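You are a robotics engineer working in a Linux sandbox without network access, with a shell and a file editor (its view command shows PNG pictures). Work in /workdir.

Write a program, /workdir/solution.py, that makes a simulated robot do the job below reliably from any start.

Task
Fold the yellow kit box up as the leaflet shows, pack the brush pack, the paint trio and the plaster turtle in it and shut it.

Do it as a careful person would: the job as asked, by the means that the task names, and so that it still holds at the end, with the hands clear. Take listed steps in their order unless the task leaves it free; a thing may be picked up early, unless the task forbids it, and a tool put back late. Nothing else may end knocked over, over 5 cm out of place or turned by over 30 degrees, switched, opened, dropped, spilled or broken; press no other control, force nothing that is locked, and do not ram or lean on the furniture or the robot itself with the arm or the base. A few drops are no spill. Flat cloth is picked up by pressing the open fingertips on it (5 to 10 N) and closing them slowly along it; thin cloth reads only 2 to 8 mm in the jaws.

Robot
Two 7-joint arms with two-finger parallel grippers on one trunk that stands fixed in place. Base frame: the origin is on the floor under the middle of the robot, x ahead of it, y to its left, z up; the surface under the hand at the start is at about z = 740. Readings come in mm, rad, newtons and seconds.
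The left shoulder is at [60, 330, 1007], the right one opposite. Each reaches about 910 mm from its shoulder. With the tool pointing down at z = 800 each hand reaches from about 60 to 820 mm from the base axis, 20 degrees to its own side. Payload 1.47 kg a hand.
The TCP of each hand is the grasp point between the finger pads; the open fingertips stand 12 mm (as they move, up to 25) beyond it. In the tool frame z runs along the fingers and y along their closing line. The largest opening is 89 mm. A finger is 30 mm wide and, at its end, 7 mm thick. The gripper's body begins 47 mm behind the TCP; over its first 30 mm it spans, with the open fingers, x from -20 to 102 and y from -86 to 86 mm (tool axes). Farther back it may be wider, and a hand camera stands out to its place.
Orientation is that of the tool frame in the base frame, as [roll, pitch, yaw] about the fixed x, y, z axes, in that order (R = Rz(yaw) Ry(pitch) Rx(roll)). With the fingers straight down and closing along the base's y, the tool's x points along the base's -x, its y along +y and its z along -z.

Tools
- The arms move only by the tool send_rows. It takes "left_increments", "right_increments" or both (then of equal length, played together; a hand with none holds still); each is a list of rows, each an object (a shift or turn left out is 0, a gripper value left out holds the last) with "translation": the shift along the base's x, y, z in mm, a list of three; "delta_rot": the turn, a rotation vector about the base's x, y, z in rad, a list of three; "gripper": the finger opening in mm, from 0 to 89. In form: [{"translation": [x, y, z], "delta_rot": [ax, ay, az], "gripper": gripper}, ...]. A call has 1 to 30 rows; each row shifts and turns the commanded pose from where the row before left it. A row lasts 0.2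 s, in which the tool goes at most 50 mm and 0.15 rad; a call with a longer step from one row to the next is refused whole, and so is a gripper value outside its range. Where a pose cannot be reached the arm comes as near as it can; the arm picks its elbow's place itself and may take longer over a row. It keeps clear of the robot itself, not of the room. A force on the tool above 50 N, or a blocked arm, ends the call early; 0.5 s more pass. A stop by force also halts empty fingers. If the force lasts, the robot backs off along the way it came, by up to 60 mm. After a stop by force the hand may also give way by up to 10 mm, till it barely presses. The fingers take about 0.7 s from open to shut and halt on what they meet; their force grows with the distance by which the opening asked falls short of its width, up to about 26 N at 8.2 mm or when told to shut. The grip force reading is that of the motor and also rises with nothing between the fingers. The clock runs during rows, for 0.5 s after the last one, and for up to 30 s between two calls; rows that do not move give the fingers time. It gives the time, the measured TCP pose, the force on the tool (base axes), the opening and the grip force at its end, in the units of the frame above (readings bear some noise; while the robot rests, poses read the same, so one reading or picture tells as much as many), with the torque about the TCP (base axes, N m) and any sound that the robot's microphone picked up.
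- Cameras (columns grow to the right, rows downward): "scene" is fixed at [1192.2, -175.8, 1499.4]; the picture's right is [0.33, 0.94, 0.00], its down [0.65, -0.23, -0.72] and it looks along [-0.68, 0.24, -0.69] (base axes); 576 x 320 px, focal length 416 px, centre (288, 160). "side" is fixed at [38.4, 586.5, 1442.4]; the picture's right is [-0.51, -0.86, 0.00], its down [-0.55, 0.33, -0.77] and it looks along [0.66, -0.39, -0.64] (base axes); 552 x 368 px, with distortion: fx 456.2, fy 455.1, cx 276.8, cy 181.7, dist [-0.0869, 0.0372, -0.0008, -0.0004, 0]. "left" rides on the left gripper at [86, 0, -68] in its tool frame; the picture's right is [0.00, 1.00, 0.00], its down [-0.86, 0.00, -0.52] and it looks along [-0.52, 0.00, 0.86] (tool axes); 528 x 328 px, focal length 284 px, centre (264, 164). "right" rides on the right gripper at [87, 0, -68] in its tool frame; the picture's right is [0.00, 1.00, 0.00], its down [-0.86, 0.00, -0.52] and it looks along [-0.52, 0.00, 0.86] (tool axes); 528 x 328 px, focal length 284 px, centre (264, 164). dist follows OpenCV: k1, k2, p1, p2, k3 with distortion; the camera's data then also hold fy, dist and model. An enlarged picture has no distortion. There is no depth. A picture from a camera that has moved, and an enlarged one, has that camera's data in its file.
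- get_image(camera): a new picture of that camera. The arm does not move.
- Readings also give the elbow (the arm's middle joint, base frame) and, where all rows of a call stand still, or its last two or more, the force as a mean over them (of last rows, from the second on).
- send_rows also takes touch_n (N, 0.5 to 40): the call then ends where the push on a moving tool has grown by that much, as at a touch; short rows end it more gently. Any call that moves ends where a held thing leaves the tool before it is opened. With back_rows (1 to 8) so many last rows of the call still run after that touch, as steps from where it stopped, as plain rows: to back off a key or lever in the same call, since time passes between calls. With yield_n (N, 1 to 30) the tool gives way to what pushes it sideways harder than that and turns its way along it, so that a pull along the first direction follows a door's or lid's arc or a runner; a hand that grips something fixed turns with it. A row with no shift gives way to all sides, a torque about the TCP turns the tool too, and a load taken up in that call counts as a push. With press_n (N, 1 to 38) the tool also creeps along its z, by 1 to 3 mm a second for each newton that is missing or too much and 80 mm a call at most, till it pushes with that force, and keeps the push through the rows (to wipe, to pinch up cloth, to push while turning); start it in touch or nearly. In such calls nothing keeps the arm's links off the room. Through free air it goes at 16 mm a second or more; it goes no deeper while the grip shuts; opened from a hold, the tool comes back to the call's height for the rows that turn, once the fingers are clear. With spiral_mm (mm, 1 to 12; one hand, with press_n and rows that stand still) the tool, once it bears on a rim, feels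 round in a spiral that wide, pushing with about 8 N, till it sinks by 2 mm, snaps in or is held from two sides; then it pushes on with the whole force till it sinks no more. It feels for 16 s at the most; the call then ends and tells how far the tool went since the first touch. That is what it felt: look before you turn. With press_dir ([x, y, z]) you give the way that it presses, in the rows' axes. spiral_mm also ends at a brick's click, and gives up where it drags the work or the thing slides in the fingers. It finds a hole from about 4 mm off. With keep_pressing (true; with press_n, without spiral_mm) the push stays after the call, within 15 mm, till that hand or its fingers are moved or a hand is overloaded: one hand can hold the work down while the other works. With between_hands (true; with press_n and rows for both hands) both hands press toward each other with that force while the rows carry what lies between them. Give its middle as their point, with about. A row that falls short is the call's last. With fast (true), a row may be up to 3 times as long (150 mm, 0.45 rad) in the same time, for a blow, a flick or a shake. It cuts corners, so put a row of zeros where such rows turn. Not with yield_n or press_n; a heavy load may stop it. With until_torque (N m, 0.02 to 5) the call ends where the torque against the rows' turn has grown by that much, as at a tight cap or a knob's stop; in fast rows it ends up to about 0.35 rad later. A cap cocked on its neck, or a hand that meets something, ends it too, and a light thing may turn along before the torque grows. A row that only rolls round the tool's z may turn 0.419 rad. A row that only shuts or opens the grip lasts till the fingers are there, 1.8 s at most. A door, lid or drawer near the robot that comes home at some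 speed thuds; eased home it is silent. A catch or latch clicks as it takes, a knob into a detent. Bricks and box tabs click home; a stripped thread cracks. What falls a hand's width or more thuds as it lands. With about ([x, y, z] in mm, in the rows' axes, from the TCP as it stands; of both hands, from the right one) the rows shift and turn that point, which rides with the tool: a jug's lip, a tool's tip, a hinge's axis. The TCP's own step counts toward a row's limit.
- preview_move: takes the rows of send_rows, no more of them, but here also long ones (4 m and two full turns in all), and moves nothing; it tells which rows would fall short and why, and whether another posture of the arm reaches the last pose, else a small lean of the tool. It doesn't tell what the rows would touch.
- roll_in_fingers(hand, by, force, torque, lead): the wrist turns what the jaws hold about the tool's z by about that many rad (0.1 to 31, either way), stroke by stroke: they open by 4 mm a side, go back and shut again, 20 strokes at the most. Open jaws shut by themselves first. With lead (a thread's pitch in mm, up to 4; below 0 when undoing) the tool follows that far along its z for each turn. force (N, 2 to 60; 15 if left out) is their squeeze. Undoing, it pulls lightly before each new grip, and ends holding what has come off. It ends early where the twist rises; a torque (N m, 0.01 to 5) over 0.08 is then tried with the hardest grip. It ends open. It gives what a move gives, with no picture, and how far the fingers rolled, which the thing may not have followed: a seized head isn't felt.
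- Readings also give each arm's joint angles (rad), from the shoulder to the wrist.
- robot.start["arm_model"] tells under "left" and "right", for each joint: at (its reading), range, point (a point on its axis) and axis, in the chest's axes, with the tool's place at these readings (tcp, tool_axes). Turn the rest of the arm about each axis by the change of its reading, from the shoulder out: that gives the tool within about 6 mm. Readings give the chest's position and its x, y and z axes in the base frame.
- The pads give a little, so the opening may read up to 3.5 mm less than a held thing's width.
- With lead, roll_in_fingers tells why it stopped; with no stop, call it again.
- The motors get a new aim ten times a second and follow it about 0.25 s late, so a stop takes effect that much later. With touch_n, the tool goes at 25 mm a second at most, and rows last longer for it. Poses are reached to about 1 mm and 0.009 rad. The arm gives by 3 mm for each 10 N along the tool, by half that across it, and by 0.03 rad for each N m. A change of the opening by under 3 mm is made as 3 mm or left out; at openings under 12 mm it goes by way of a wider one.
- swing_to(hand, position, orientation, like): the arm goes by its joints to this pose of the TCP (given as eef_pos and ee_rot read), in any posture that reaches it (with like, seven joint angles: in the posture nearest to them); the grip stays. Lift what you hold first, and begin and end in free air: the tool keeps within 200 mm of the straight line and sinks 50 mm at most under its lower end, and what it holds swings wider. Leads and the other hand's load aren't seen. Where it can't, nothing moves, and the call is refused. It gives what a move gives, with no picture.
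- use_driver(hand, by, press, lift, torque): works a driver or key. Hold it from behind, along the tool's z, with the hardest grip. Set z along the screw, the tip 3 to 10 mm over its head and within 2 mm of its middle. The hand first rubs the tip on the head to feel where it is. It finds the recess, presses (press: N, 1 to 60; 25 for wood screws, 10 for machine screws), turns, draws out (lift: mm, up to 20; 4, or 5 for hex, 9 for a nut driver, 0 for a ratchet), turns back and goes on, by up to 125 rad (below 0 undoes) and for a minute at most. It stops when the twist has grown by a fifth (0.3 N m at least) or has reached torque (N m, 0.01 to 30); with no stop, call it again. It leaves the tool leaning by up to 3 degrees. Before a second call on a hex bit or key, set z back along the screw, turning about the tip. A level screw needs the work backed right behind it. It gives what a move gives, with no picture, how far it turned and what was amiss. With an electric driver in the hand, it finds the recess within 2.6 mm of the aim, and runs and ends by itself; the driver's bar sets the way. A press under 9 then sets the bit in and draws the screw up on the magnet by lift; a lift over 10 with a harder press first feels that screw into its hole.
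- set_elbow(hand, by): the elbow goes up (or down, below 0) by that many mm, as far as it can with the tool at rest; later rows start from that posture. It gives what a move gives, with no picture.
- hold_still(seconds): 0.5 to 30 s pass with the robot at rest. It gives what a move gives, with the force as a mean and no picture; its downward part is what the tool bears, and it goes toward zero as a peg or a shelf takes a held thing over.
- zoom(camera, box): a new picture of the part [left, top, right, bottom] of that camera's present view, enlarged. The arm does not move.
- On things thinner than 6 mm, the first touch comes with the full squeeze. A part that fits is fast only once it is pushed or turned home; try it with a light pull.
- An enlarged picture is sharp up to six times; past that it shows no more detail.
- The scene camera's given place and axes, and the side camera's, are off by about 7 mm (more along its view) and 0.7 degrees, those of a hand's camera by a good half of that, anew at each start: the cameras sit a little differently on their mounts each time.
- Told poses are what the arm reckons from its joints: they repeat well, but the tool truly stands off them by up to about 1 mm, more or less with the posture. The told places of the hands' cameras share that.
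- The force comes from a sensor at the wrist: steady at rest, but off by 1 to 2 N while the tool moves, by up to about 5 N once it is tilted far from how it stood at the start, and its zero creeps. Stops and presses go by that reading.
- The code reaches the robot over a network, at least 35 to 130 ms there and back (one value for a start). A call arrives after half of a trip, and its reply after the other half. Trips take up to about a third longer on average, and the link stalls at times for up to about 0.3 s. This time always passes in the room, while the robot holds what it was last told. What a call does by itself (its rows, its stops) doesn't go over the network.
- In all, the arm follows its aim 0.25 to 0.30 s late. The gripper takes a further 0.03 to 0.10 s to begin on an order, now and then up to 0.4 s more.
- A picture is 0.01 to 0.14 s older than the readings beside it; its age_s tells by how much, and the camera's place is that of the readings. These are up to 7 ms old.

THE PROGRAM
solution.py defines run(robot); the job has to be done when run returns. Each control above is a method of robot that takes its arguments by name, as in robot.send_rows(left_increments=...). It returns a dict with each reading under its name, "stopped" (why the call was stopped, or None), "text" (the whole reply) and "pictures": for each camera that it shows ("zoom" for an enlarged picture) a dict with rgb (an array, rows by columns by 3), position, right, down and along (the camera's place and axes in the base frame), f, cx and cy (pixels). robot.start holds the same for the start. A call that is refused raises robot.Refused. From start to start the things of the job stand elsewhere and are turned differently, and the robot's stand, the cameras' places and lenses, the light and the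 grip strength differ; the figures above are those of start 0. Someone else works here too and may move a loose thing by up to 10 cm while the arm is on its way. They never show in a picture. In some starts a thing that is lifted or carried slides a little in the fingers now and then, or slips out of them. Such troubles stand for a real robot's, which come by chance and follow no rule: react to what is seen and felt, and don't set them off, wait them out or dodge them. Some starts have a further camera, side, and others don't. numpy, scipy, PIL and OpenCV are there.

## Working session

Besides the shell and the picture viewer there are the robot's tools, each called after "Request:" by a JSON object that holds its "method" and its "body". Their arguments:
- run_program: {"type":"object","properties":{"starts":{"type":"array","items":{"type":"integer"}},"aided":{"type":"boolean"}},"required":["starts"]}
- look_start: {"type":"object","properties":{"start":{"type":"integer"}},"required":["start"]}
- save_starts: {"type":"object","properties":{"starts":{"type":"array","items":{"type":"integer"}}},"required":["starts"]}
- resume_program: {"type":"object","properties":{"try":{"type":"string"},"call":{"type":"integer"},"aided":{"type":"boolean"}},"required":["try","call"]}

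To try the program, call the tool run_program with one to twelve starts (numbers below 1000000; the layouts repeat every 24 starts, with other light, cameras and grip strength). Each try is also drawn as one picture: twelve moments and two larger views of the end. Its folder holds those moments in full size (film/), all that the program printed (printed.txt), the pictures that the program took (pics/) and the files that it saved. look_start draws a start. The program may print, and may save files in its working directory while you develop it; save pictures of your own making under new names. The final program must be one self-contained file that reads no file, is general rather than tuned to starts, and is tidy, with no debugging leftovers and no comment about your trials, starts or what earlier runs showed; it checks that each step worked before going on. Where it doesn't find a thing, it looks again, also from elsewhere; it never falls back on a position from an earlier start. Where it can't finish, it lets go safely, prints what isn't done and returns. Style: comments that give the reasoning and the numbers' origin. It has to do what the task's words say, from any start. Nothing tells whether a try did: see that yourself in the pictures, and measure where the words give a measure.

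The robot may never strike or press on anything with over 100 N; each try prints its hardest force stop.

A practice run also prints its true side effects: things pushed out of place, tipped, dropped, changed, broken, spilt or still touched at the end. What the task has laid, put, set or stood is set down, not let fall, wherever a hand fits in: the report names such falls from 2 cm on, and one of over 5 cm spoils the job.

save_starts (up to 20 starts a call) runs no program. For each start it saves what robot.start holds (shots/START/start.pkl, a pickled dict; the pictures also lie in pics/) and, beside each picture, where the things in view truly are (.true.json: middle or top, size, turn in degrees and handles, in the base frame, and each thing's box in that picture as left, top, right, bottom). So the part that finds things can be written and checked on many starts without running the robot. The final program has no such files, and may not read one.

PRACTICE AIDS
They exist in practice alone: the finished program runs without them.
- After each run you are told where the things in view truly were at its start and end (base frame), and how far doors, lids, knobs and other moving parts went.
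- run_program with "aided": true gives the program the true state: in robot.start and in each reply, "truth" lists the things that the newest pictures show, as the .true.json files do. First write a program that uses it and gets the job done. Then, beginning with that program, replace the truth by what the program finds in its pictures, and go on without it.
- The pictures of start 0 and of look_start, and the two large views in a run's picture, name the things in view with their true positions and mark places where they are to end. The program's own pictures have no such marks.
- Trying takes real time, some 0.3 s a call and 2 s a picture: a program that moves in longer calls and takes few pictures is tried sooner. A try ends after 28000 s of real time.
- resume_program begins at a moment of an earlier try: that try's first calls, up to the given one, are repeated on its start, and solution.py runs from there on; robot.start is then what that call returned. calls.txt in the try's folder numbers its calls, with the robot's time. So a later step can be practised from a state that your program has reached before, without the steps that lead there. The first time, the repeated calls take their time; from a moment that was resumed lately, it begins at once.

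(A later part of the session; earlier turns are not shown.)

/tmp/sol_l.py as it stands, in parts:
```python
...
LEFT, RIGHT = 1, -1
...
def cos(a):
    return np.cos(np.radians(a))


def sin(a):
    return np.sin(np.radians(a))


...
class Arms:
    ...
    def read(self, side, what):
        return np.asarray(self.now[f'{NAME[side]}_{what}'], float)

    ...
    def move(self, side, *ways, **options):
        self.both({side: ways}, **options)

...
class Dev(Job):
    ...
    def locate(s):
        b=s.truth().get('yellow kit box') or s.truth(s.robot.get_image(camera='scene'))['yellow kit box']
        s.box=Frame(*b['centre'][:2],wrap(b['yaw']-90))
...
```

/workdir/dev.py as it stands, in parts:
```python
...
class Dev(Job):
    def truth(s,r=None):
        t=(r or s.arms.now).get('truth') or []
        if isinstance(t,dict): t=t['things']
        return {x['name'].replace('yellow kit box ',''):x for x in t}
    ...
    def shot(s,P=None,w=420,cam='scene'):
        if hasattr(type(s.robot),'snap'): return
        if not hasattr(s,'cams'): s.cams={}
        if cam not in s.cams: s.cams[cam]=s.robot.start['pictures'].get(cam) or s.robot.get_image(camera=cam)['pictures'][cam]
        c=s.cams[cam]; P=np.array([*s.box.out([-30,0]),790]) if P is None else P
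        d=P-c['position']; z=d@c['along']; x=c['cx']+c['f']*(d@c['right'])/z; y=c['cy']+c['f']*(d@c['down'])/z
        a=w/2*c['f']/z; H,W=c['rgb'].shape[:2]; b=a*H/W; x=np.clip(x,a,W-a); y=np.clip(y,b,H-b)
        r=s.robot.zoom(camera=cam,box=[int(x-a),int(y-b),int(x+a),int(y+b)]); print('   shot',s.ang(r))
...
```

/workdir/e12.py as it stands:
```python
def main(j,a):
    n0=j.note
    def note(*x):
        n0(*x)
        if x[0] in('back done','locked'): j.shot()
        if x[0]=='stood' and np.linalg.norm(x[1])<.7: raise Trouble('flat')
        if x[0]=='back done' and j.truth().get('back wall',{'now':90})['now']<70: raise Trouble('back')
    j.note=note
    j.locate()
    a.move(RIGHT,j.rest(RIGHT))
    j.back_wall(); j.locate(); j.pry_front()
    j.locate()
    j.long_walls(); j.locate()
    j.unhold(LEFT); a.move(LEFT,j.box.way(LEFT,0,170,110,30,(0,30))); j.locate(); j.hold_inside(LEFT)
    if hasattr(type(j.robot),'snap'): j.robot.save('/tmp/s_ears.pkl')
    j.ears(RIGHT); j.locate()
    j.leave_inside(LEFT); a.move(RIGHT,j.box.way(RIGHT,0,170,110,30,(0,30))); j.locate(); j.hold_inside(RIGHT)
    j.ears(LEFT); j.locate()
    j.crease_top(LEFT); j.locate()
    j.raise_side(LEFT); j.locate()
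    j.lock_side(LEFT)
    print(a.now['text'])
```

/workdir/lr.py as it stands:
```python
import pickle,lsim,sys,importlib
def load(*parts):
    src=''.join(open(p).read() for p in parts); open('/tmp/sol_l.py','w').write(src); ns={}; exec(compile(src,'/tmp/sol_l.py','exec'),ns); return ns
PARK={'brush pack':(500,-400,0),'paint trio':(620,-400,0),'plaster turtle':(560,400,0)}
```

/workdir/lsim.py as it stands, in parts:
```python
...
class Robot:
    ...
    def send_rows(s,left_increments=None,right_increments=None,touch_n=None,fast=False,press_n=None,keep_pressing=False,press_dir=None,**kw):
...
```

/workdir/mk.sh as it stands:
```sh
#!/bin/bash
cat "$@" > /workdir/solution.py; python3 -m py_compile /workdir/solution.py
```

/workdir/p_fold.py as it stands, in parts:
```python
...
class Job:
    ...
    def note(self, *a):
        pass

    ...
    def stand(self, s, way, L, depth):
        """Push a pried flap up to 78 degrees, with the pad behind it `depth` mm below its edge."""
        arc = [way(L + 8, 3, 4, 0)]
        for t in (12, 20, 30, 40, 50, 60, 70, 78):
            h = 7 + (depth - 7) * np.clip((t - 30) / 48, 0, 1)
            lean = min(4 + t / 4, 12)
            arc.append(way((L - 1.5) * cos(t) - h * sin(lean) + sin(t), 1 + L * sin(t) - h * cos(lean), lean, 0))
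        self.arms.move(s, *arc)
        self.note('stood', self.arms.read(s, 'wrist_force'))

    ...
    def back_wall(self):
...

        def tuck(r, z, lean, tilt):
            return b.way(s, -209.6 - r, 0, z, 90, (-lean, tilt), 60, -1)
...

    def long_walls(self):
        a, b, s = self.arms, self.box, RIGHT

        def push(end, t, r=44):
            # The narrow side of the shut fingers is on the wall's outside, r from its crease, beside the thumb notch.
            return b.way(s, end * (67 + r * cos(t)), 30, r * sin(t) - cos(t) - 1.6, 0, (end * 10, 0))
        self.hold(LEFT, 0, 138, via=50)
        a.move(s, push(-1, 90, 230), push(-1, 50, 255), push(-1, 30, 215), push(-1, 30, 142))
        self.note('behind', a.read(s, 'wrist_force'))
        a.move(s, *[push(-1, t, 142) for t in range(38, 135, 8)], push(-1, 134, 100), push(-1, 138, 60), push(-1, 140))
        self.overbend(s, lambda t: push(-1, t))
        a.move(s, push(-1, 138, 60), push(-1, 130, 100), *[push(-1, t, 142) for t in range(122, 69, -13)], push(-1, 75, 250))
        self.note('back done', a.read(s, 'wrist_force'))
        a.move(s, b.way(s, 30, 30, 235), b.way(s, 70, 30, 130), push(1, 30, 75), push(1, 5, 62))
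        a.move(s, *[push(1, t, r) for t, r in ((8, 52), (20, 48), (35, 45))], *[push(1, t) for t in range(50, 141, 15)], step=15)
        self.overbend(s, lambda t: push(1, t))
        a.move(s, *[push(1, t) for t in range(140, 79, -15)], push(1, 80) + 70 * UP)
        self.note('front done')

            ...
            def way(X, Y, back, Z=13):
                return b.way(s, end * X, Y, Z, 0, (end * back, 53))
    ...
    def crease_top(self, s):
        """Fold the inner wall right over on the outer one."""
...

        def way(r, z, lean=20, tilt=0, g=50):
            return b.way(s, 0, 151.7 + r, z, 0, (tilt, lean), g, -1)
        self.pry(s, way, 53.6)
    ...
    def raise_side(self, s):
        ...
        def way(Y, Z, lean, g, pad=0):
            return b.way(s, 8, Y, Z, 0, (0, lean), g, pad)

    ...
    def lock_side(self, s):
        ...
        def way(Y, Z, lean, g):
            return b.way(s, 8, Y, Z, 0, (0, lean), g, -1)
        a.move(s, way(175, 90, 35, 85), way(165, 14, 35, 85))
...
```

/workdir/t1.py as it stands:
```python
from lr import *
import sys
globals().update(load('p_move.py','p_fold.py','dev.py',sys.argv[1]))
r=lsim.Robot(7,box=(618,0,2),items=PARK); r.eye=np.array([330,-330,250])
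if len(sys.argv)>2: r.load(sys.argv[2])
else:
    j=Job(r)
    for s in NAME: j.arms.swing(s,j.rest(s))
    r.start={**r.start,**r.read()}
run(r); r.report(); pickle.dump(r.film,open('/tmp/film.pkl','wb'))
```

```bash
cd /workdir && time python3 t1.py e12.py
```

```text
13 hold [-3.4  2.  30.6] [ 0.6 -0.9 -1.6] |  box=618,-0,0,2,0.1
17 down 0.5750421967350121 [-1.1 -1.   5.6] |  box=618,-1,0,2,0.1
18 at edge -0.021735018468113765 [-11.6   0.6   5.8] |  box=619,-0,0,2,0.1
20 lifting [ 0.1  0.3 -0.2] | Tk=24 box=620,1,0,3,0.1
24 stood [-1.7  0.1  0.2] | Tk=76 box=620,1,0,3,0.1
26 pinched [ 1.7  0.7 -0.3] 1.468882137078036 | Tk=78 box=620,0,0,3,0.1
32 hold [-2.6  3.6 28.2] [ 0.4 -1.  -1.7] | B=4 Lid=5 Tk=69 box=510,-3,0,-0,0.1
32 pulled [-0.7 -0.3 -0.1] | B=4 Lid=5 Tk=69 box=510,-3,0,-0,0.1
35 taut [-0.2 -2.   3.8] | B=100 Lid=6 Tk=-13 box=510,-3,0,0,0.1
38 let go [ 0.1 -0.2 -0.2] | B=41 Tk=35 box=510,-4,0,0,0.1
43 hold [-3.3  3.3 31.6] [ 0.5 -0.5 -1.7] | B=39 Tk=35 box=509,-2,-0,0,0.1
47 down 0.7390776661818563 [-2.  -1.1  6.4] | B=39 Tk=34 box=509,-2,-0,0,0.0
48 at edge -0.9674039916969832 [ 5.6 -0.3  5.6] | B=39 Tk=34 box=509,-2,-0,0,0.1
50 lifting [0. 0. 0.] | F=20 B=40 Tk=34 box=508,-3,-0,-0,0.1
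58 hold [-2.4  3.6 27.2] [ 0.5 -0.8 -1.7] | F=18 B=41 Tk=34 box=507,-2,-0,0,0.0
62 behind [-0.5 -0.2  0.4] | F=17 B=42 Tk=38 box=507,-2,0,0,0.1
67 over 3.517321746302312 [-6.1 -2.3 12.2] | LBe=-7 RBe=-7 F=18 B=150 Tk=33 box=507,-2,-0,0,0.0
67 over 2.4284646885096772 [-8.8 -2.7 17. ] | LBe=-9 RBe=-9 F=18 B=150 Tk=33 box=508,-2,-0,0,0.0
68 over 1.6063726550262694 [-11.2  -3.4  21.2] | LBe=-11 RBe=-11 F=18 B=151 Tk=33 box=508,-2,-0,0,0.0
73 overbent [-9.2 -1.5 19.3] | LBe=-11 RBe=-11 F=18 B=151 Tk=33 box=509,-2,-0,1,0.0
76 back done [-0.  -0.   0.2] | LBe=-2 RBe=-2 F=18 B=92 Tk=33 box=509,-2,-0,1,0.0
82 over 4.285348296537793 [ 2.5 -0.9  7.4] | LFe=-5 RFe=-5 LBe=-2 RBe=-2 F=148 B=91 Tk=33 box=506,-2,-0,-0,0.1
83 over 3.1666175529867586 [ 1.7 -2.3 10.5] | LFe=-6 RFe=-6 LBe=-2 RBe=-2 F=149 B=91 Tk=33 box=506,-2,-0,-0,0.0
83 over 2.331415728217286 [ 3.1 -2.  13.5] | LFe=-7 RFe=-7 LBe=-2 RBe=-2 F=150 B=91 Tk=33 box=506,-2,-0,-0,0.0
88 overbent [ 4.8 -0.6 10.8] | LFe=-7 RFe=-7 LBe=-2 RBe=-2 F=149 B=91 Tk=33 box=506,-2,-0,-0,0.0
90 front done | LBe=-2 RBe=-2 F=92 B=91 Tk=33 box=506,-2,-0,-0,0.0
98 hold [-3.1  2.6 28.3] [ 0.8 -0.7 -0.7] | LBe=-2 RBe=-2 F=92 B=87 Tk=33 box=504,-2,0,0,0.1
103 ear -1 [ 0.3 -0.3 -0.2] | LBe=159 RBe=-2 F=92 B=81 Tk=33 box=504,-3,0,0,0.1
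108    let go | LBe=95 F=92 B=80 Tk=33 box=504,-3,0,0,0.1
112 ear 1 [-0.6  0.1  0.7] | LFe=164 LBe=95 F=83 B=80 Tk=33 box=504,-3,0,0,0.1
117    let go | LFe=98 LBe=95 F=81 B=80 Tk=33 box=504,-3,-0,0,0.1
117 ears | LFe=98 LBe=95 F=81 B=80 Tk=33 box=504,-3,-0,0,0.1
126 hold [-2.4 -2.1 28.4] [ 1.1  1.1 -0.1] | LFe=98 LBe=95 F=81 B=82 Tk=33 box=504,-2,0,-0,0.1
132 ear -1 [1.1 0.4 0.8] | LFe=98 LBe=95 RBe=163 F=81 B=80 Tk=33 box=505,-1,-0,-1,0.1
136    let go | LFe=98 LBe=95 RBe=98 F=81 B=84 Tk=33 box=505,-0,-0,-1,0.1
141 ear 1 [-0.7  0.2  0.4] | LFe=98 RFe=157 LBe=95 RBe=98 F=85 B=87 Tk=33 box=506,-0,-0,-2,0.1
145    let go | LFe=98 RFe=93 LBe=95 RBe=78 F=82 B=86 Tk=32 box=506,0,0,-2,0.1
145 ears | LFe=98 RFe=93 LBe=95 RBe=78 F=82 B=86 Tk=32 box=506,0,0,-2,0.1
148 down 0.225531813458133 [-1.4  0.4  4.7] | LFe=98 RFe=93 LBe=95 RBe=78 F=82 B=88 Tk=32 box=507,0,-0,-2,0.1
150 at edge -1.0081694373448684 [-0.2 10.1  5.2] | LFe=98 RFe=93 LBe=95 RBe=78 F=82 B=89 Tk=32 box=507,-0,-0,-2,0.1
152 lifting [0.6 1.9 1.1] | LFe=98 RFe=93 LBe=95 RBe=78 F=82 B=90 RT=10 RI=50 Tk=32 box=507,-1,-0,-2,0.1
155 stood [0.4 0.8 0.7] | LFe=98 RFe=93 LBe=95 RBe=78 F=82 B=91 RO=8 RT=10 RI=57 Lid=2 Tk=32 box=508,-0,-0,-3,0.1
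157 folded [1.5 1.9 5.4] | LFe=98 RFe=97 LBe=95 RBe=95 F=82 B=52 RT=11 RI=160 Lid=47 RW=34 Tk=32 box=508,-0,-0,-3,0.1
162 straddle [ 0.3 -0.4  1.8] | LFe=98 RFe=93 LBe=95 RBe=95 F=81 B=76 RI=95 Lid=22 RW=15 Tk=31 box=509,0,-0,-3,0.1
164 pinched [0.8 0.6 0.3] 1.4399496836589682 | LFe=98 RFe=93 LBe=95 RBe=95 F=81 B=77 RI=97 Lid=21 RW=15 Tk=30 box=509,0,-0,-4,0.1
166 outer up [0.5 7.2 8.3] | LFe=98 RFe=93 LBe=95 RBe=95 F=81 B=78 RO=59 RT=-3 RI=43 Lid=19 RW=15 Tk=26 box=509,-0,-0,-4,0.1
167 let go | LFe=98 RFe=93 LBe=95 RBe=95 F=81 B=78 RO=26 RI=75 Lid=19 RW=15 Tk=27 box=510,0,0,-4,0.1
170 behind [ 0.1  0.1 -0.1] | LFe=98 RFe=93 LBe=95 RBe=95 F=81 B=79 RO=26 RI=76 Lid=20 RW=15 Tk=27 box=510,0,-0,-4,0.1
172 upright [0.  1.3 0.7] | LFe=97 RFe=93 LBe=95 RBe=95 F=81 B=79 RO=90 RI=79 Lid=20 RW=15 Tk=27 box=511,1,0,-5,0.1
173 narrow [0.6 1.  0.8] | LFe=97 RFe=92 LBe=95 RBe=98 F=81 B=79 RO=90 RI=80 Lid=19 RW=15 Tk=27 box=511,1,-0,-5,0.1
174 rolled [-0.7 11.4  8.3] | LFe=97 RFe=90 LBe=95 RBe=89 F=81 B=73 RO=90 RT=21 RI=132 Lid=21 RW=15 Tk=46 box=507,-1,1,-2,0.8
176 locked [3.2 1.7 0.5] 5.56374350326062 | LFe=97 RFe=89 LBe=95 RBe=90 F=81 B=74 RO=89 RT=57 RI=123 Lid=22 RW=15 Tk=36 box=508,-1,-0,-3,0.1 sound:click
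sound: click
t=176 calls=98 pics=0 maxF=32 minarm=(np.float64(36.036998730262866), 'fing', 'fing', 12) hits= {('right body', 'tuck flap'): np.float64(2.0), ('left body', 'tuck flap'): np.float64(3.5), ('left lump', 'right lid wing'): np.float64(22.7), ('left lump', 'tuck flap'): np.float64(14.4)}
real	0m39.494s
user	0m39.397s
sys	0m0.132s
```

```bash
cd /workdir && python3 - <<'E'
s=open('p_fold.py').read()
s=s.replace('''    def long_walls(self):
        a, b, s = self.arms, self.box, RIGHT

        def push(end, t, r=44):
            # The narrow side of the shut fingers is on the wall's outside, r from its crease, beside the thumb notch.
            return b.way(s, end * (67 + r * cos(t)), 30, r * sin(t) - cos(t) - 1.6, 0, (end * 10, 0))
''','''    def behind(self, s, end, t, r=44):
        # The narrow side of the shut fingers is on the wall's outside, r from its crease, beside the thumb notch.
        return self.box.way(s, end * (67 + r * cos(t)), 30, r * sin(t) - cos(t) - 1.6, 0, (end * 10, 0))

    def seat(self, s):
        a, b = self.arms, self.box
        a.move(s, b.way(s, 95, 120, 90), self.behind(s, 1, 60, 80), self.behind(s, 1, 60), self.behind(s, 1, 80))
        a.move(s, self.behind(s, 1, 96), step=8)
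        self.note('seat front', a.read(s, 'wrist_force'))
        a.move(s, self.behind(s, 1, 70), self.behind(s, 1, 70, 90), b.way(s, 40, 200, 140), b.way(s, -140, 200, 140), self.behind(s, -1, 60, 150), self.behind(s, -1, 75, 142))
        a.move(s, self.behind(s, -1, 97, 142), step=15)
        self.note('seat back', a.read(s, 'wrist_force'))
        a.move(s, self.behind(s, -1, 65, 142), b.way(s, -130, 200, 140), b.way(s, 0, 220, 120))
        self.note('seated')

    def long_walls(self):
        a, b, s = self.arms, self.box, RIGHT

        def push(end, t, r=44):
            return self.behind(s, end, t, r)
''')
s=s.replace('''        def way(r, z, lean=20, tilt=0, g=50):
            return b.way(s, 0, 151.7 + r, z, 0, (tilt, lean), g, -1)''','''        def way(r, z, lean=20, tilt=7, g=50):
            return b.way(s, 8, 151.7 + r, z, 0, (tilt, lean), g, -1)''')
s=s.replace("arc = [way(L + 8, 3, 4, 0)]","arc = [way(L + 8, 4, 4)]").replace("1 + L * sin(t) - h * cos(lean), lean, 0))","1 + L * sin(t) - h * cos(lean), lean))")
s=s.replace("def tuck(r, z, lean, tilt):","def tuck(r, z, lean, tilt=0):")
s=s.replace("return b.way(s, 8, Y, Z, 0, (0, lean), g, pad)","return b.way(s, 10, Y, Z, 0, (7, lean), g, pad)").replace("return b.way(s, 8, Y, Z, 0, (0, lean), g, -1)","return b.way(s, 8, Y, Z, 0, (7, lean), g, -1)")
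open('p_fold.py','w').write(s)
s=open('e12.py').read()
s=s.replace("    j.crease_top(LEFT)","    j.seat(LEFT); j.locate()\n    j.crease_top(LEFT)")
open('e12.py','w').write(s)
E
python3 t1.py e12.py | tail -22
```

```text
141 ear 1 [-0.7  0.2  0.4] | LFe=98 RFe=159 LBe=95 RBe=96 F=83 B=87 RW=4 Tk=32 box=505,-1,-0,-0,0.1
146    let go | LFe=98 RFe=94 LBe=95 RBe=75 F=81 B=88 RW=4 Tk=32 box=506,-0,-0,-1,0.0
146 ears | LFe=98 RFe=94 LBe=95 RBe=75 F=81 B=88 RW=4 Tk=32 box=506,-0,-0,-1,0.0
149 seat front [ 4.4 -0.6  2.1] | LFe=98 RFe=94 LBe=95 RBe=75 F=92 B=90 RW=4 Tk=32 box=505,-1,-0,-1,0.1
155 seat back [-3.  -0.9  1.6] | LFe=98 RFe=94 LBe=95 RBe=75 F=90 B=92 Lid=8 RW=4 Tk=8 box=507,0,-0,-2,0.0
157 seated | LFe=98 RFe=94 LBe=95 RBe=75 F=90 B=92 Lid=2 RW=4 Tk=27 box=507,0,0,-2,0.1
160 down 0.2256020986241083 [-1.   0.5  4.5] | LFe=98 RFe=94 LBe=95 RBe=75 F=89 B=92 Lid=2 RW=4 Tk=27 box=508,0,0,-2,0.1
161 at edge -0.8940929015736288 [ 0.3 10.1  5.8] | LFe=98 RFe=94 LBe=95 RBe=75 F=89 B=92 Lid=2 RW=4 Tk=28 box=508,0,-0,-2,0.1
163 lifting [0.6 2.  1.2] | LFe=98 RFe=94 LBe=95 RBe=75 F=88 B=92 RT=10 RI=50 Lid=2 RW=4 Tk=28 box=508,-1,-0,-2,0.0
166 stood [0.1 1.  0.4] | LFe=98 RFe=94 LBe=95 RBe=75 F=88 B=90 RO=8 RT=10 RI=57 Lid=2 RW=4 Tk=28 box=509,-0,0,-3,0.1
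168 folded [ 4.5 -0.6  4.3] | LFe=98 RFe=104 LBe=95 RBe=92 F=87 B=90 RT=12 RI=161 RW=4 Tk=28 box=508,-0,-0,-3,0.0
173 straddle [-0.2  0.1 -0.1] | LFe=98 RFe=94 LBe=95 RBe=88 F=86 B=85 RI=84 RW=3 Tk=29 box=509,-0,0,-3,0.1
174 pinched [0.9 0.8 0.3] 1.464306887736945 | LFe=98 RFe=94 LBe=95 RBe=88 F=86 B=86 RT=2 RI=95 RW=3 Tk=29 box=509,-0,-0,-3,0.1
176 outer up [-4.2  2.7  1.7] | LFe=98 RFe=94 LBe=95 RBe=88 F=86 B=86 RO=59 RT=-2 RI=42 RW=3 Tk=29 box=509,0,-0,-4,0.1
178 let go | LFe=98 RFe=94 LBe=95 RBe=88 F=86 B=87 RO=26 RI=75 RW=3 Tk=29 box=510,0,-0,-4,0.1
180 behind [-0.1 -0.2  0. ] | LFe=98 RFe=94 LBe=95 RBe=88 F=85 B=88 RO=26 RI=76 RW=3 Tk=29 box=510,1,-0,-4,0.1
182 upright [0.1 1.1 0.9] | LFe=98 RFe=94 LBe=95 RBe=89 F=85 B=89 RO=90 RT=2 RI=80 RW=3 Tk=29 box=511,1,0,-5,0.1
183 narrow [0.2 1.3 1. ] | LFe=98 RFe=94 LBe=95 RBe=92 F=85 B=90 RO=89 RI=80 RW=3 Tk=29 box=511,0,-0,-5,0.1
185 rolled [1.3 0.2 0.8] | LFe=98 RFe=90 LBe=95 RBe=89 F=85 B=84 RO=89 RT=7 RI=140 RW=3 Tk=36 box=511,0,-0,-5,0.1
187 locked [0.9 1.  1.9] 6.141833184504432 | LFe=98 RFe=90 LBe=95 RBe=90 F=85 B=85 RO=90 RT=88 RI=92 RW=3 Tk=36 box=511,0,0,-5,0.1

t=187 calls=103 pics=0 maxF=41 minarm=(np.float64(34.152980919449035), 'body', 'lump', 81) hits= {('right body', 'tuck flap'): np.float64(1.6), ('left body', 'tuck flap'): np.float64(0.2), ('left body', 'right lid wing'): np.float64(6.2), ('left lump', 'tuck flap'): np.float64(7.4)}
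```

```bash
cd /workdir && ./mk.sh p_move.py p_fold.py dev.py e12.py
```

```text
(no output)
```

Request:
{"method": "resume_program", "body": {"try": "017_start17", "call": 15, "aided": true}}

```text
start 17: the program ran to its end; ended at 233 s after 101 calls; force stops 0; side effects: kit box is still touched; kit box right side is still touched; kit box right inner is still touched; picture: runs/035_start17/film.png
truly, at the start (base frame, mm): yellow kit box middle [646.0, -32.0, 741.0], turned 113.0 degrees; brush pack middle [734.0, -356.0, 748.0], turned -97.0 degrees; yellow kit box inside top [643.0, -33.0, 742.0], turned 113.0 degrees; paint trio middle [621.0, -321.0, 749.0], turned 135.0 degrees; plaster turtle middle [585.0, 272.0, 749.0], turned 16.0 degrees; yellow kit box right inner wall middle [577.0, 133.0, 741.0], turned to 0.0 degrees (shut 90.0, open 0.0); yellow kit box left lid wing middle [539.0, -189.0, 741.0], turned to 0.0 degrees (shut 90.0, open 0.0); yellow kit box tuck flap middle [430.0, -123.0, 741.0], turned to -0.0 degrees (shut 90.0, open 0.0); yellow kit box right back ear middle [531.0, 40.0, 741.0], turned to 0.0 degrees (shut 90.0, open 0.0); yellow kit box right lid wing middle [459.0, 1.0, 741.0], turned to 0.0 degrees (shut 90.0, open 0.0); yellow kit box right wall top middle [588.0, 106.0, 741.0], turned to 0.0 degrees (shut 90.0, open 0.0); yellow kit box lid middle [500.0, -94.0, 741.0], turned to -0.0 degrees (shut 90.0, open 0.0); yellow kit box right outer wall middle [600.0, 78.0, 741.0], turned to -0.0 degrees (shut 90.0, open 0.0); yellow kit box left back ear middle [618.0, -164.0, 741.0], turned to 0.0 degrees (shut 90.0, open 0.0); yellow kit box back wall middle [573.0, -63.0, 741.0], turned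 to -0.0 degrees (shut 90.0, open 0.0); yellow kit box right front ear middle [675.0, 101.0, 741.0], turned to -0.0 degrees (shut 90.0, open 0.0)
truly, at the end (base frame, mm): yellow kit box middle [497.0, 8.0, 741.0], turned 88.0 degrees; brush pack middle [734.0, -356.0, 748.0], turned -97.0 degrees; yellow kit box inside top [493.0, 8.0, 742.0], turned 88.0 degrees; paint trio middle [621.0, -321.0, 749.0], turned 135.0 degrees; plaster turtle middle [585.0, 272.0, 749.0], turned 16.0 degrees; yellow kit box right wall top middle [500.0, 96.0, 799.0], turned to 51.4 degrees (shut 90.0, open 0.0); yellow kit box right inner wall middle [500.0, 94.0, 772.0], turned to 128.0 degrees (shut 90.0, open 0.0); yellow kit box right outer wall middle [500.0, 99.0, 769.0], turned to 90.5 degrees (shut 90.0, open 0.0); yellow kit box right back ear middle [466.0, 97.0, 771.0], turned to 89.9 degrees (shut 90.0, open 0.0); yellow kit box left back ear middle [461.0, -80.0, 771.0], turned to 88.9 degrees (shut 90.0, open 0.0); yellow kit box left outer wall middle [494.0, -111.0, 741.0], turned to 0.1 degrees (shut 90.0, open 0.0); yellow kit box right front ear middle [579.0, 117.0, 744.0], turned to -0.3 degrees (shut 90.0, open 0.0); yellow kit box back wall middle [441.0, 10.0, 769.0], turned to 80.9 degrees (shut 90.0, open 0.0); yellow kit box left front ear middle [572.0, -105.0, 744.0], turned to -0.3 degrees (shut 90.0, open 0.0); yellow kit box front wall middle [577.0, 6.0, 744.0], turned to 6.0 degrees (shut 90.0, open 0.0); yellow kit box left wall top middle [493.0, -141.0, 741.0], turned to 0.1 degrees (shut 90.0, open 0.0)
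truly, parts that move: yellow kit box right inner wall turns from 90 (shut) to 0 (open) degrees: 0 at the start, 0 to 155.8 on the way, 128 at the end; yellow kit box left lid wing turns from 90 (shut) to 0 (open) degrees: 0 at the start, -1.5 to 0.2 on the way, -1.3 at the end; yellow kit box tuck flap turns from 90 (shut) to 0 (open) degrees: -0 at the start, -13.2 to 77.6 on the way, -3.2 at the end; yellow kit box right back ear turns from 90 (shut) to 0 (open) degrees: 0 at the start, -20 to 155.8 on the way, 89.9 at the end; yellow kit box right lid wing turns from 90 (shut) to 0 (open) degrees: 0 at the start, 0 to 0.8 on the way, 0.7 at the end; yellow kit box right wall top turns from 90 (shut) to 0 (open) degrees: 0 at the start, -1.8 to 51.4 on the way, 51.4 at the end; yellow kit box lid turns from 90 (shut) to 0 (open) degrees: -0 at the start, -0 to 9 on the way, 1 at the end; yellow kit box right outer wall turns from 90 (shut) to 0 (open) degrees: -0 at the start, -0.2 to 90.5 on the way, 90.5 at the end
-0.1  0.1 -0.4] | LBe=89 RBe=88 F=6 B=78 box=496,8,0,-2,0
185    let go | LBe=89 RBe=88 F=6 B=78 box=497,8,0,-2,0
185 ears | LBe=89 RBe=88 F=6 B=78 box=497,8,0,-2,0
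189 seat front [ 0.2 -0.2 -0.2] | LBe=89 RBe=88 F=6 B=78 box=497,8,0,-2,0
195 seat back [-1.8 -0.2  0. ] | LBe=89 F=6 B=92 Lid=9 LW=-2 Tk=-3 box=497,8,0,-2,0
198 seated | LBe=89 F=6 B=87 box=497,8,0,-2,0
201 down 0.9028080773985039 [-1.3 -0.1  4.4] | LBe=89 RBe=88 F=6 B=87 box=497,8,0,-2,0
202 at edge 0.8964164096253455 [-0.8  8.7  2.3] | LBe=89 RBe=88 F=6 B=87 box=497,8,0,-2,0
204 lifting [-2.8  6.4  7. ] | LBe=89 RBe=88 F=6 B=87 RT=7 RI=47 box=497,8,0,-2,0
208 stood [-0.3  0.7  0.1] | LBe=89 RBe=88 F=6 B=87 RO=8 RT=13 RI=53 box=497,8,0,-2,0
210 folded [0.1 0.3 1.6] | LBe=89 RBe=95 F=6 B=86 RT=22 RI=156 box=497,8,0,-2,0
216 straddle [-0.2  0.2 -0.3] | LBe=89 RBe=88 F=6 B=84 RT=6 RI=71 box=497,8,0,-2,0
219 pinched [ 1.   0.6 -0.1] 2.0 | LBe=89 RBe=88 F=6 B=84 RT=6 RI=92 box=497,8,0,-2,0
220 outer up [-0.8  3.6  4. ] | LBe=89 RBe=88 F=6 B=84 RO=57 RT=6 RI=37 box=497,8,0,-2,0
223 let go | LBe=89 F=6 B=84 RT=6 RI=67 box=497,8,0,-2,0
225 behind [ 0.1 -0.1  0. ] | LBe=89 RBe=88 F=6 B=84 RO=25 RT=6 RI=67 box=497,8,0,-2,0
228 upright [-0.1  0.8 -0.2] | LBe=89 RBe=89 F=6 B=84 RO=88 RT=7 RI=68 box=497,8,0,-2,0
229 narrow [ 0.2  0.7 -0.1] | LBe=89 RBe=90 F=6 B=81 RO=89 RT=7 RI=72 box=497,8,0,-2,0
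230 rolled [ 0.3 -0.5  0.6] | LBe=89 RBe=90 F=6 B=81 RO=90 RT=14 RI=133 box=497,8,0,-2,0
232 locked [ 0.5 -2.8  1.2] 6.0 | LBe=89 RBe=90 F=6 B=81 RO=90 RT=51 RI=128 box=497,8,0,-2,0
   shot LBe=89 RBe=90 F=6 B=81 RO=90 RT=51 RI=128 box=497,8,0,-2,0
t: 232.5
left_eef_pos: [511.4, 95.5, 789.2]
left_ee_rot: [-3.14, 0.12, -0.031]
left_wrist_force: [0.5, -2.8, 1.2]
left_mean force: [0.77, -2.3, 1.6]
left_wrist_torque: [0.08, 0.06, 0.03]
left_grip_width: 6.0
left_grip_force: 27.8
left_joint angles: [0.623, 0.459, -0.175, 1.962, 0.169, 0.843, 0.312]
left_elbow: [208.0, 234.2, 1247.0]
right_eef_pos: [505.3, -48.5, 769.3]
right_ee_rot: [3.089, 0.246, -1.612]
right_wrist_force: [-2.3, -1.0, 28.7]
right_mean force: [-2.25, -1.0, 28.54]
right_still pressing with: 26
right_wrist_torque: [-0.24, 0.11, -0.02]
right_grip_width: 0.0
right_grip_force: 21.8
right_joint angles: [0.227, 0.475, 0.284, 2.093, 0.223, 0.525, 1.892]
right_elbow: [230.9, -275.9, 1244.9]
left joints allow a turn about the tool's z of: [4.189, -3.316]
chest position: [-0.6, 0.1, 1007.1]
chest axes: [[1.0, 0.0, 0.0005], [0.0, 1.0, 0.0], [-0.0005, 0.0, 1.0]]
```

```bash
cd /workdir; cat runs/035_start17/printed.txt | head -60
```

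```text
35 hold [-4.2  1.1 31.2] [-1.5 -0.8 -1.3] |  box=621,-2,0,2,0
39 down 0.601847387035491 [-0.5 -0.4  5.1] |  box=622,-2,0,2,0
40 at edge -0.6936976197098943 [-7.4 -0.9  5.5] |  box=622,-2,0,2,0
43 lifting [-5.2 -1.6  3.6] | Tk=55 box=622,-1,0,2,0
46 stood [-2.5 -0.5  0.6] | Tk=76 box=622,-1,0,2,0
48 pinched [ 3.4  1.1 -0.1] 2.0 | Tk=77 box=622,-1,0,2,0
57 hold [-4.5  0.2 30.1] [-0.6  0.  -0.2] | B=5 RT=2 Lid=4 Tk=69 box=510,0,0,0,0
57 pulled [ 2.   0.4 -0.1] | B=5 RT=2 Lid=4 Tk=69 box=510,0,0,0,0
60 taut [-0.6 -1.8  0.9] | B=99 RT=3 Lid=7 Tk=-13 box=510,0,0,0,0
63 let go [ 0.  -0.1  0.4] | B=41 RT=3 Tk=16 box=510,0,0,0,0
69 hold [-3.8  1.6 31.3] [-0.2 -0.1  0.2] | B=40 Tk=16 box=509,1,0,1,0
74 down 1.2329956983580814 [-0.8 -1.3  3. ] | B=40 box=509,1,0,1,0
75 at edge -0.39410485708071974 [6.  0.3 2.1] | B=40 box=509,1,0,1,0
78 lifting [-0.2 -0.4 -0.4] | F=7 B=40 box=508,1,0,0,0
87 hold [-3.3 -0.1 29.3] [-0.4  0.1 -0.1] | F=7 B=38 RI=2 box=505,3,0,0,0
91 behind [-9.7 -7.3  6.6] | B=31 RT=-2 RI=2 Tk=48 box=511,5,1,2,1
96 over 4.256669260875177 [-4.9 -2.6  8. ] | LBe=-4 RBe=-4 B=144 RT=-2 RI=2 box=511,5,0,2,0
96 over 1.249249296764461 [-4.3 -2.6  8.5] | LBe=-9 RBe=-9 B=147 RT=-2 RI=2 box=511,5,0,2,0
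102 overbent [-1.5 -1.4  5.6] | LBe=-20 RBe=-20 B=149 RT=-2 RI=2 box=511,5,0,2,0
105 back done [-0.2 -0.6  0. ] | RBe=-6 F=7 B=86 RT=-2 RI=2 Tk=-4 box=511,5,0,2,0
   shot RBe=-6 F=7 B=86 RT=-2 RI=2 Tk=-4 box=511,5,0,2,0
113 over 0.5918118161515168 [ 0.2 -0.1  0. ] | RBe=-6 F=7 B=86 box=498,6,0,-2,0
118 overbent [0.4 0.  0. ] | RBe=-6 F=7 B=86 box=498,6,0,-2,0
120 front done | RBe=-6 F=7 B=86 Tk=-4 box=498,6,0,-2,0
128 hold [-5.9  2.  30.3] [1.  0.2 0.2] | RBe=-6 F=7 B=85 Tk=-4 box=497,6,0,-2,0
134 ear -1 [ 0.3 -0.6 -0.6] | LBe=158 RBe=-6 F=7 B=78 box=498,6,0,-2,0
140    let go | LBe=89 RBe=-6 F=7 B=78 box=498,6,0,-2,0
146 ear 1 [-0.3 -0.5 -0.6] | LBe=89 RBe=-6 F=6 B=78 box=498,6,0,-2,0
152    let go | LBe=89 RBe=-6 F=6 B=78 box=498,6,0,-2,0
152 ears | LBe=89 RBe=-6 F=6 B=78 box=498,6,0,-2,0
163 hold [-4.6 -2.1 28.8] [ 0.6 -0.4  0.2] | LBe=89 F=6 B=78 box=496,8,0,-2,0
169 ear -1 [ 0.5  0.6 -0.1] | LBe=89 RBe=156 F=6 B=78 box=496,8,0,-2,0
174    let go | LBe=89 RBe=88 F=6 B=78 box=496,8,0,-2,0
180 ear 1 [-0.1  0.1 -0.4] | LBe=89 RBe=88 F=6 B=78 box=496,8,0,-2,0
185    let go | LBe=89 RBe=88 F=6 B=78 box=497,8,0,-2,0
185 ears | LBe=89 RBe=88 F=6 B=78 box=497,8,0,-2,0
189 seat front [ 0.2 -0.2 -0.2] | LBe=89 RBe=88 F=6 B=78 box=497,8,0,-2,0
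195 seat back [-1.8 -0.2  0. ] | LBe=89 F=6 B=92 Lid=9 LW=-2 Tk=-3 box=497,8,0,-2,0
198 seated | LBe=89 F=6 B=87 box=497,8,0,-2,0
201 down 0.9028080773985039 [-1.3 -0.1  4.4] | LBe=89 RBe=88 F=6 B=87 box=497,8,0,-2,0
202 at edge 0.8964164096253455 [-0.8  8.7  2.3] | LBe=89 RBe=88 F=6 B=87 box=497,8,0,-2,0
204 lifting [-2.8  6.4  7. ] | LBe=89 RBe=88 F=6 B=87 RT=7 RI=47 box=497,8,0,-2,0
208 stood [-0.3  0.7  0.1] | LBe=89 RBe=88 F=6 B=87 RO=8 RT=13 RI=53 box=497,8,0,-2,0
210 folded [0.1 0.3 1.6] | LBe=89 RBe=95 F=6 B=86 RT=22 RI=156 box=497,8,0,-2,0
216 straddle [-0.2  0.2 -0.3] | LBe=89 RBe=88 F=6 B=84 RT=6 RI=71 box=497,8,0,-2,0
219 pinched [ 1.   0.6 -0.1] 2.0 | LBe=89 RBe=88 F=6 B=84 RT=6 RI=92 box=497,8,0,-2,0
220 outer up [-0.8  3.6  4. ] | LBe=89 RBe=88 F=6 B=84 RO=57 RT=6 RI=37 box=497,8,0,-2,0
223 let go | LBe=89 F=6 B=84 RT=6 RI=67 box=497,8,0,-2,0
225 behind [ 0.1 -0.1  0. ] | LBe=89 RBe=88 F=6 B=84 RO=25 RT=6 RI=67 box=497,8,0,-2,0
228 upright [-0.1  0.8 -0.2] | LBe=89 RBe=89 F=6 B=84 RO=88 RT=7 RI=68 box=497,8,0,-2,0
229 narrow [ 0.2  0.7 -0.1] | LBe=89 RBe=90 F=6 B=81 RO=89 RT=7 RI=72 box=497,8,0,-2,0
230 rolled [ 0.3 -0.5  0.6] | LBe=89 RBe=90 F=6 B=81 RO=90 RT=14 RI=133 box=497,8,0,-2,0
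232 locked [ 0.5 -2.8  1.2] 6.0 | LBe=89 RBe=90 F=6 B=81 RO=90 RT=51 RI=128 box=497,8,0,-2,0
   shot LBe=89 RBe=90 F=6 B=81 RO=90 RT=51 RI=128 box=497,8,0,-2,0
t: 232.5
left_eef_pos: [511.4, 95.5, 789.2]
left_ee_rot: [-3.14, 0.12, -0.031]
left_wrist_force: [0.5, -2.8, 1.2]
left_mean force: [0.77, -2.3, 1.6]
left_wrist_torque: [0.08, 0.06, 0.03]
```

View /workdir/runs/035_start17/film.png

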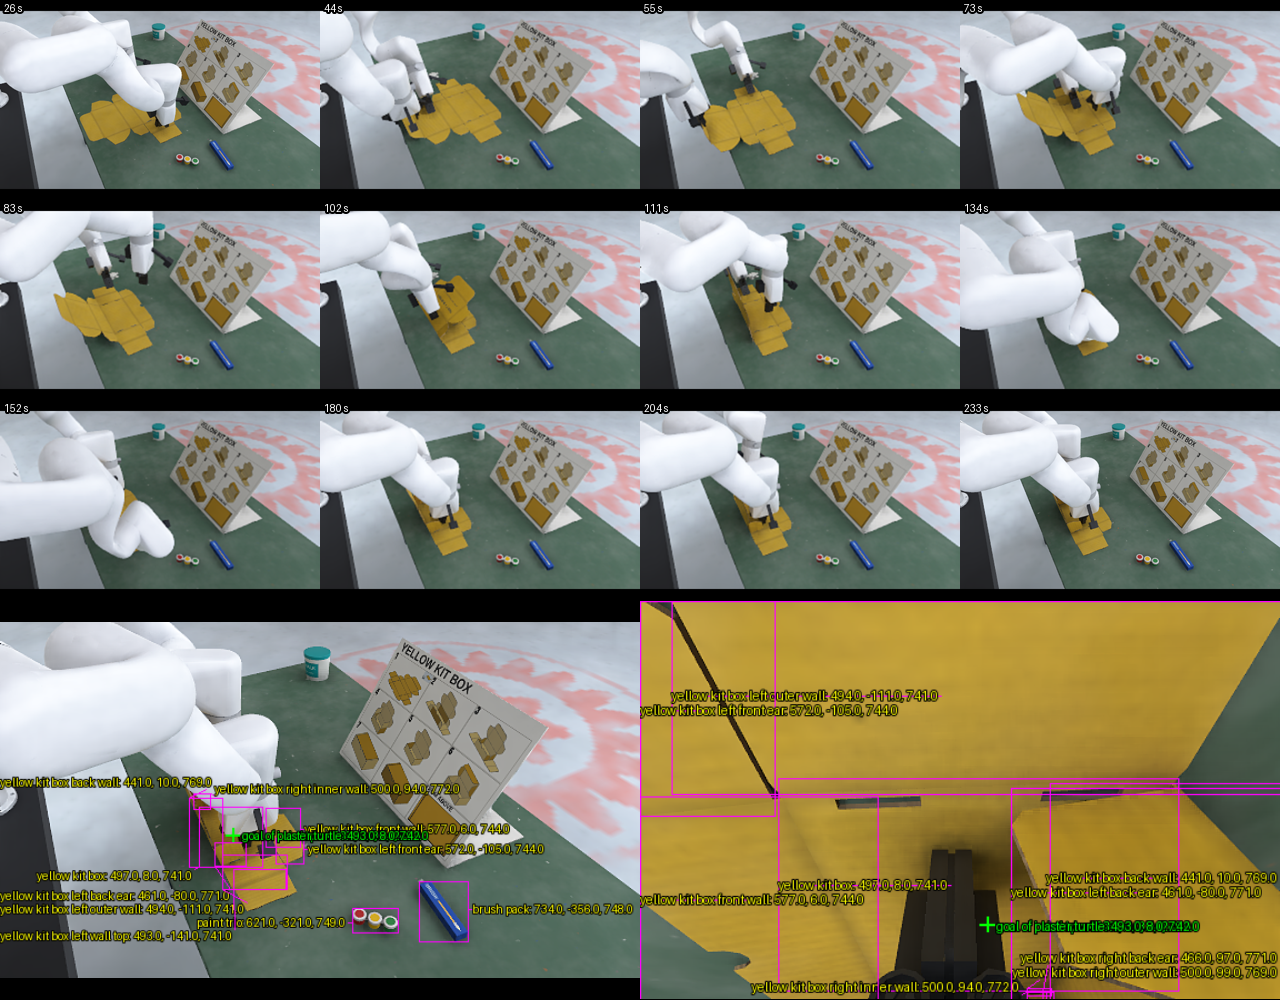

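```bash
cd /workdir && tail -12 runs/035_start17/calls.txt | cut -c1-200; cat > e14.py <<'E'
def main(j,a):
    s=LEFT
    def step(t,g=None,name=''):
        r={'translation':t}
        if g is not None: r['gripper']=g
        a.now=j.robot.send_rows(left_increments=[r,{}])
        t=j.truth()
        j.note(name,a.read(s,'eef_pos'),a.read(s,'wrist_force'),a.read(s,'grip_width'),a.read(s,'grip_force'),a.now['stopped'],[l for l in a.now['text'].split('\n') if 'click' in l or 'sound' in l])
    for i in range(8): step([0,0,-2],name='down')
    for i in range(4): step([0,0,2],name='up')
    step([0,0,0],30,'open'); step([0,0,0],30,'open')
    j.shot(cam='right') if 0 else None
E
./mk.sh p_move.py p_fold.py dev.py e14.py
```

```text
105 214.0 s send_rows
106 215.9 s send_rows
107 218.7 s send_rows
108 220.4 s send_rows
109 223.0 s send_rows
110 225.2 s send_rows
111 227.6 s send_rows
112 228.6 s send_rows
113 230.3 s send_rows
114 231.5 s send_rows
115 232.5 s send_rows
116 232.6 s zoom
```

Request:
{"method": "resume_program", "body": {"try": "035_start17", "call": 100, "aided": true}}

```text
start 17: the program ran to its end; ended at 219 s after 14 calls; force stops 0; side effects: kit box is still touched; kit box right inner is still touched; picture: runs/036_start17/film.png
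truly, at the start (base frame, mm): yellow kit box middle [646.0, -32.0, 741.0], turned 113.0 degrees; brush pack middle [734.0, -356.0, 748.0], turned -97.0 degrees; yellow kit box inside top [643.0, -33.0, 742.0], turned 113.0 degrees; paint trio middle [621.0, -321.0, 749.0], turned 135.0 degrees; plaster turtle middle [585.0, 272.0, 749.0], turned 16.0 degrees; yellow kit box right inner wall middle [577.0, 133.0, 741.0], turned to 0.0 degrees (shut 90.0, open 0.0); yellow kit box left lid wing middle [539.0, -189.0, 741.0], turned to 0.0 degrees (shut 90.0, open 0.0); yellow kit box tuck flap middle [430.0, -123.0, 741.0], turned to -0.0 degrees (shut 90.0, open 0.0); yellow kit box right back ear middle [531.0, 40.0, 741.0], turned to 0.0 degrees (shut 90.0, open 0.0); yellow kit box right lid wing middle [459.0, 1.0, 741.0], turned to 0.0 degrees (shut 90.0, open 0.0); yellow kit box right wall top middle [588.0, 106.0, 741.0], turned to 0.0 degrees (shut 90.0, open 0.0); yellow kit box lid middle [500.0, -94.0, 741.0], turned to -0.0 degrees (shut 90.0, open 0.0); yellow kit box right outer wall middle [600.0, 78.0, 741.0], turned to -0.0 degrees (shut 90.0, open 0.0); yellow kit box left back ear middle [618.0, -164.0, 741.0], turned to 0.0 degrees (shut 90.0, open 0.0); yellow kit box back wall middle [573.0, -63.0, 741.0], turned to -0.0 degrees (shut 90.0, open 0.0); yellow kit box right front ear middle [675.0, 101.0, 741.0], turned to -0.0 degrees (shut 90.0, open 0.0)
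truly, at the end (base frame, mm): yellow kit box middle [498.0, 7.0, 741.0], turned 88.0 degrees; brush pack middle [734.0, -356.0, 748.0], turned -97.0 degrees; yellow kit box inside top [494.0, 7.0, 742.0], turned 88.0 degrees; paint trio middle [621.0, -321.0, 749.0], turned 135.0 degrees; plaster turtle middle [585.0, 272.0, 749.0], turned 16.0 degrees; yellow kit box left back ear middle [464.0, -81.0, 769.0], turned to 88.9 degrees (shut 90.0, open 0.0); yellow kit box right inner wall middle [504.0, 175.0, 763.0], turned to 54.0 degrees (shut 90.0, open 0.0); yellow kit box left outer wall middle [493.0, -112.0, 741.0], turned to 0.1 degrees (shut 90.0, open 0.0); yellow kit box right wall top middle [504.0, 156.0, 741.0], turned to -1.3 degrees (shut 90.0, open 0.0); yellow kit box back wall middle [444.0, 9.0, 769.0], turned to 86.8 degrees (shut 90.0, open 0.0); yellow kit box right outer wall middle [503.0, 125.0, 741.0], turned to -0.2 degrees (shut 90.0, open 0.0); yellow kit box left front ear middle [572.0, -107.0, 744.0], turned to -0.3 degrees (shut 90.0, open 0.0); yellow kit box front wall middle [577.0, 3.0, 744.0], turned to 6.0 degrees (shut 90.0, open 0.0); yellow kit box left wall top middle [492.0, -143.0, 741.0], turned to 0.1 degrees (shut 90.0, open 0.0); yellow kit box right back ear middle [471.0, 97.0, 769.0], turned to 88.3 degrees (shut 90.0, open 0.0); yellow kit box right lid wing middle [445.0, 112.0, 849.0], turned to 0.7 degrees (shut 90.0, open 0.0)
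truly, parts that move: yellow kit box right inner wall turns from 90 (shut) to 0 (open) degrees: 0 at the start, 0 to 54 on the way, 54 at the end; yellow kit box left lid wing turns from 90 (shut) to 0 (open) degrees: 0 at the start, -1.5 to 0.2 on the way, -1.4 at the end; yellow kit box tuck flap turns from 90 (shut) to 0 (open) degrees: -0 at the start, -13.2 to 77.6 on the way, -3.2 at the end; yellow kit box right back ear turns from 90 (shut) to 0 (open) degrees: 0 at the start, -20 to 155.8 on the way, 88.3 at the end; yellow kit box right lid wing turns from 90 (shut) to 0 (open) degrees: 0 at the start, 0 to 0.8 on the way, 0.7 at the end; yellow kit box right wall top turns from 90 (shut) to 0 (open) degrees: 0 at the start, -1.8 to 6.9 on the way, -1.3 at the end; yellow kit box lid turns from 90 (shut) to 0 (open) degrees: -0 at the start, -0 to 9 on the way, 1 at the end; yellow kit box right outer wall turns from 90 (shut) to 0 (open) degrees: -0 at the start, -0.2 to 0.6 on the way, -0.2 at the end
205 down [519.2 167.2 813.4] [-3.2  7.4  8.5] 51.6 4.6 None [] | LBe=89 RBe=88 F=6 B=87 RT=4 RI=49 box=497,8,0,-2,0
206 down [519.5 168.4 811.8] [-3.9  9.  10.1] 52.0 5.4 None [] | LBe=89 RBe=88 F=6 B=87 RI=50 box=497,8,0,-2,0
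207 down [519.9 169.5 810.2] [-3.6 10.6 11.1] 52.4 6.6 None [] | LBe=89 RBe=88 F=6 B=87 RI=48 box=497,8,0,-2,0
208 down [520.  170.7 808.8] [-3.9 11.9 11.7] 52.4 7.6 None [] | LBe=89 RBe=88 F=6 B=87 RI=47 box=497,8,0,-2,0
210 down [520.4 172.  806.9] [-3.4 13.1 12.2] 52.8 7.5 None [] | LBe=89 RBe=88 F=6 B=87 RI=45 box=497,8,0,-2,0
210 down [520.6 172.5 805.5] [-3.7 14.4 12.7] 53.2 9.6 None [] | LBe=89 RBe=88 F=6 B=87 RI=44 box=497,8,0,-2,0
212 down [520.8 173.6 803.8] [-3.3 15.8 12.8] 53.2 9.3 None [] | LBe=89 RBe=88 F=6 B=87 RI=42 box=497,7,0,-2,0
212 down [521.5 175.2 801.1] [-3.3 17.3 12.8] 53.6 11.2 None [] | LBe=89 RBe=88 F=6 B=87 RI=39 box=498,7,0,-2,0
213 up [521.6 173.5 803.2] [-2.8 15.8 12.5] 53.2 9.7 None [] | LBe=89 RBe=88 F=6 B=87 RI=41 box=498,7,0,-2,0
214 up [521.6 172.6 805.1] [-2.5 14.1 11.8] 52.8 9.1 None [] | LBe=89 RBe=88 F=6 B=87 RI=42 box=498,7,0,-2,0
215 up [521.4 170.9 807.1] [-0.9 11.5 10.3] 52.4 7.4 None [] | LBe=89 RBe=88 F=6 B=87 RI=45 box=498,7,0,-2,0
216 up [521.3 169.6 809. ] [ 0.  10.   9.4] 52.0 6.4 None [] | LBe=89 RBe=88 F=6 B=87 RI=47 box=498,7,0,-2,0
218 open [522.3 174.4 813.7] [-5.7 17.7 21.4] 33.2 9.7 None [] | LBe=89 RBe=88 F=6 B=87 RI=54 box=498,7,0,-2,0
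219 open [522.4 174.2 813.8] [-5.4 17.4 21.4] 33.2 9.7 None [] | LBe=89 RBe=88 F=6 B=87 RI=54 box=498,7,0,-2,0
```

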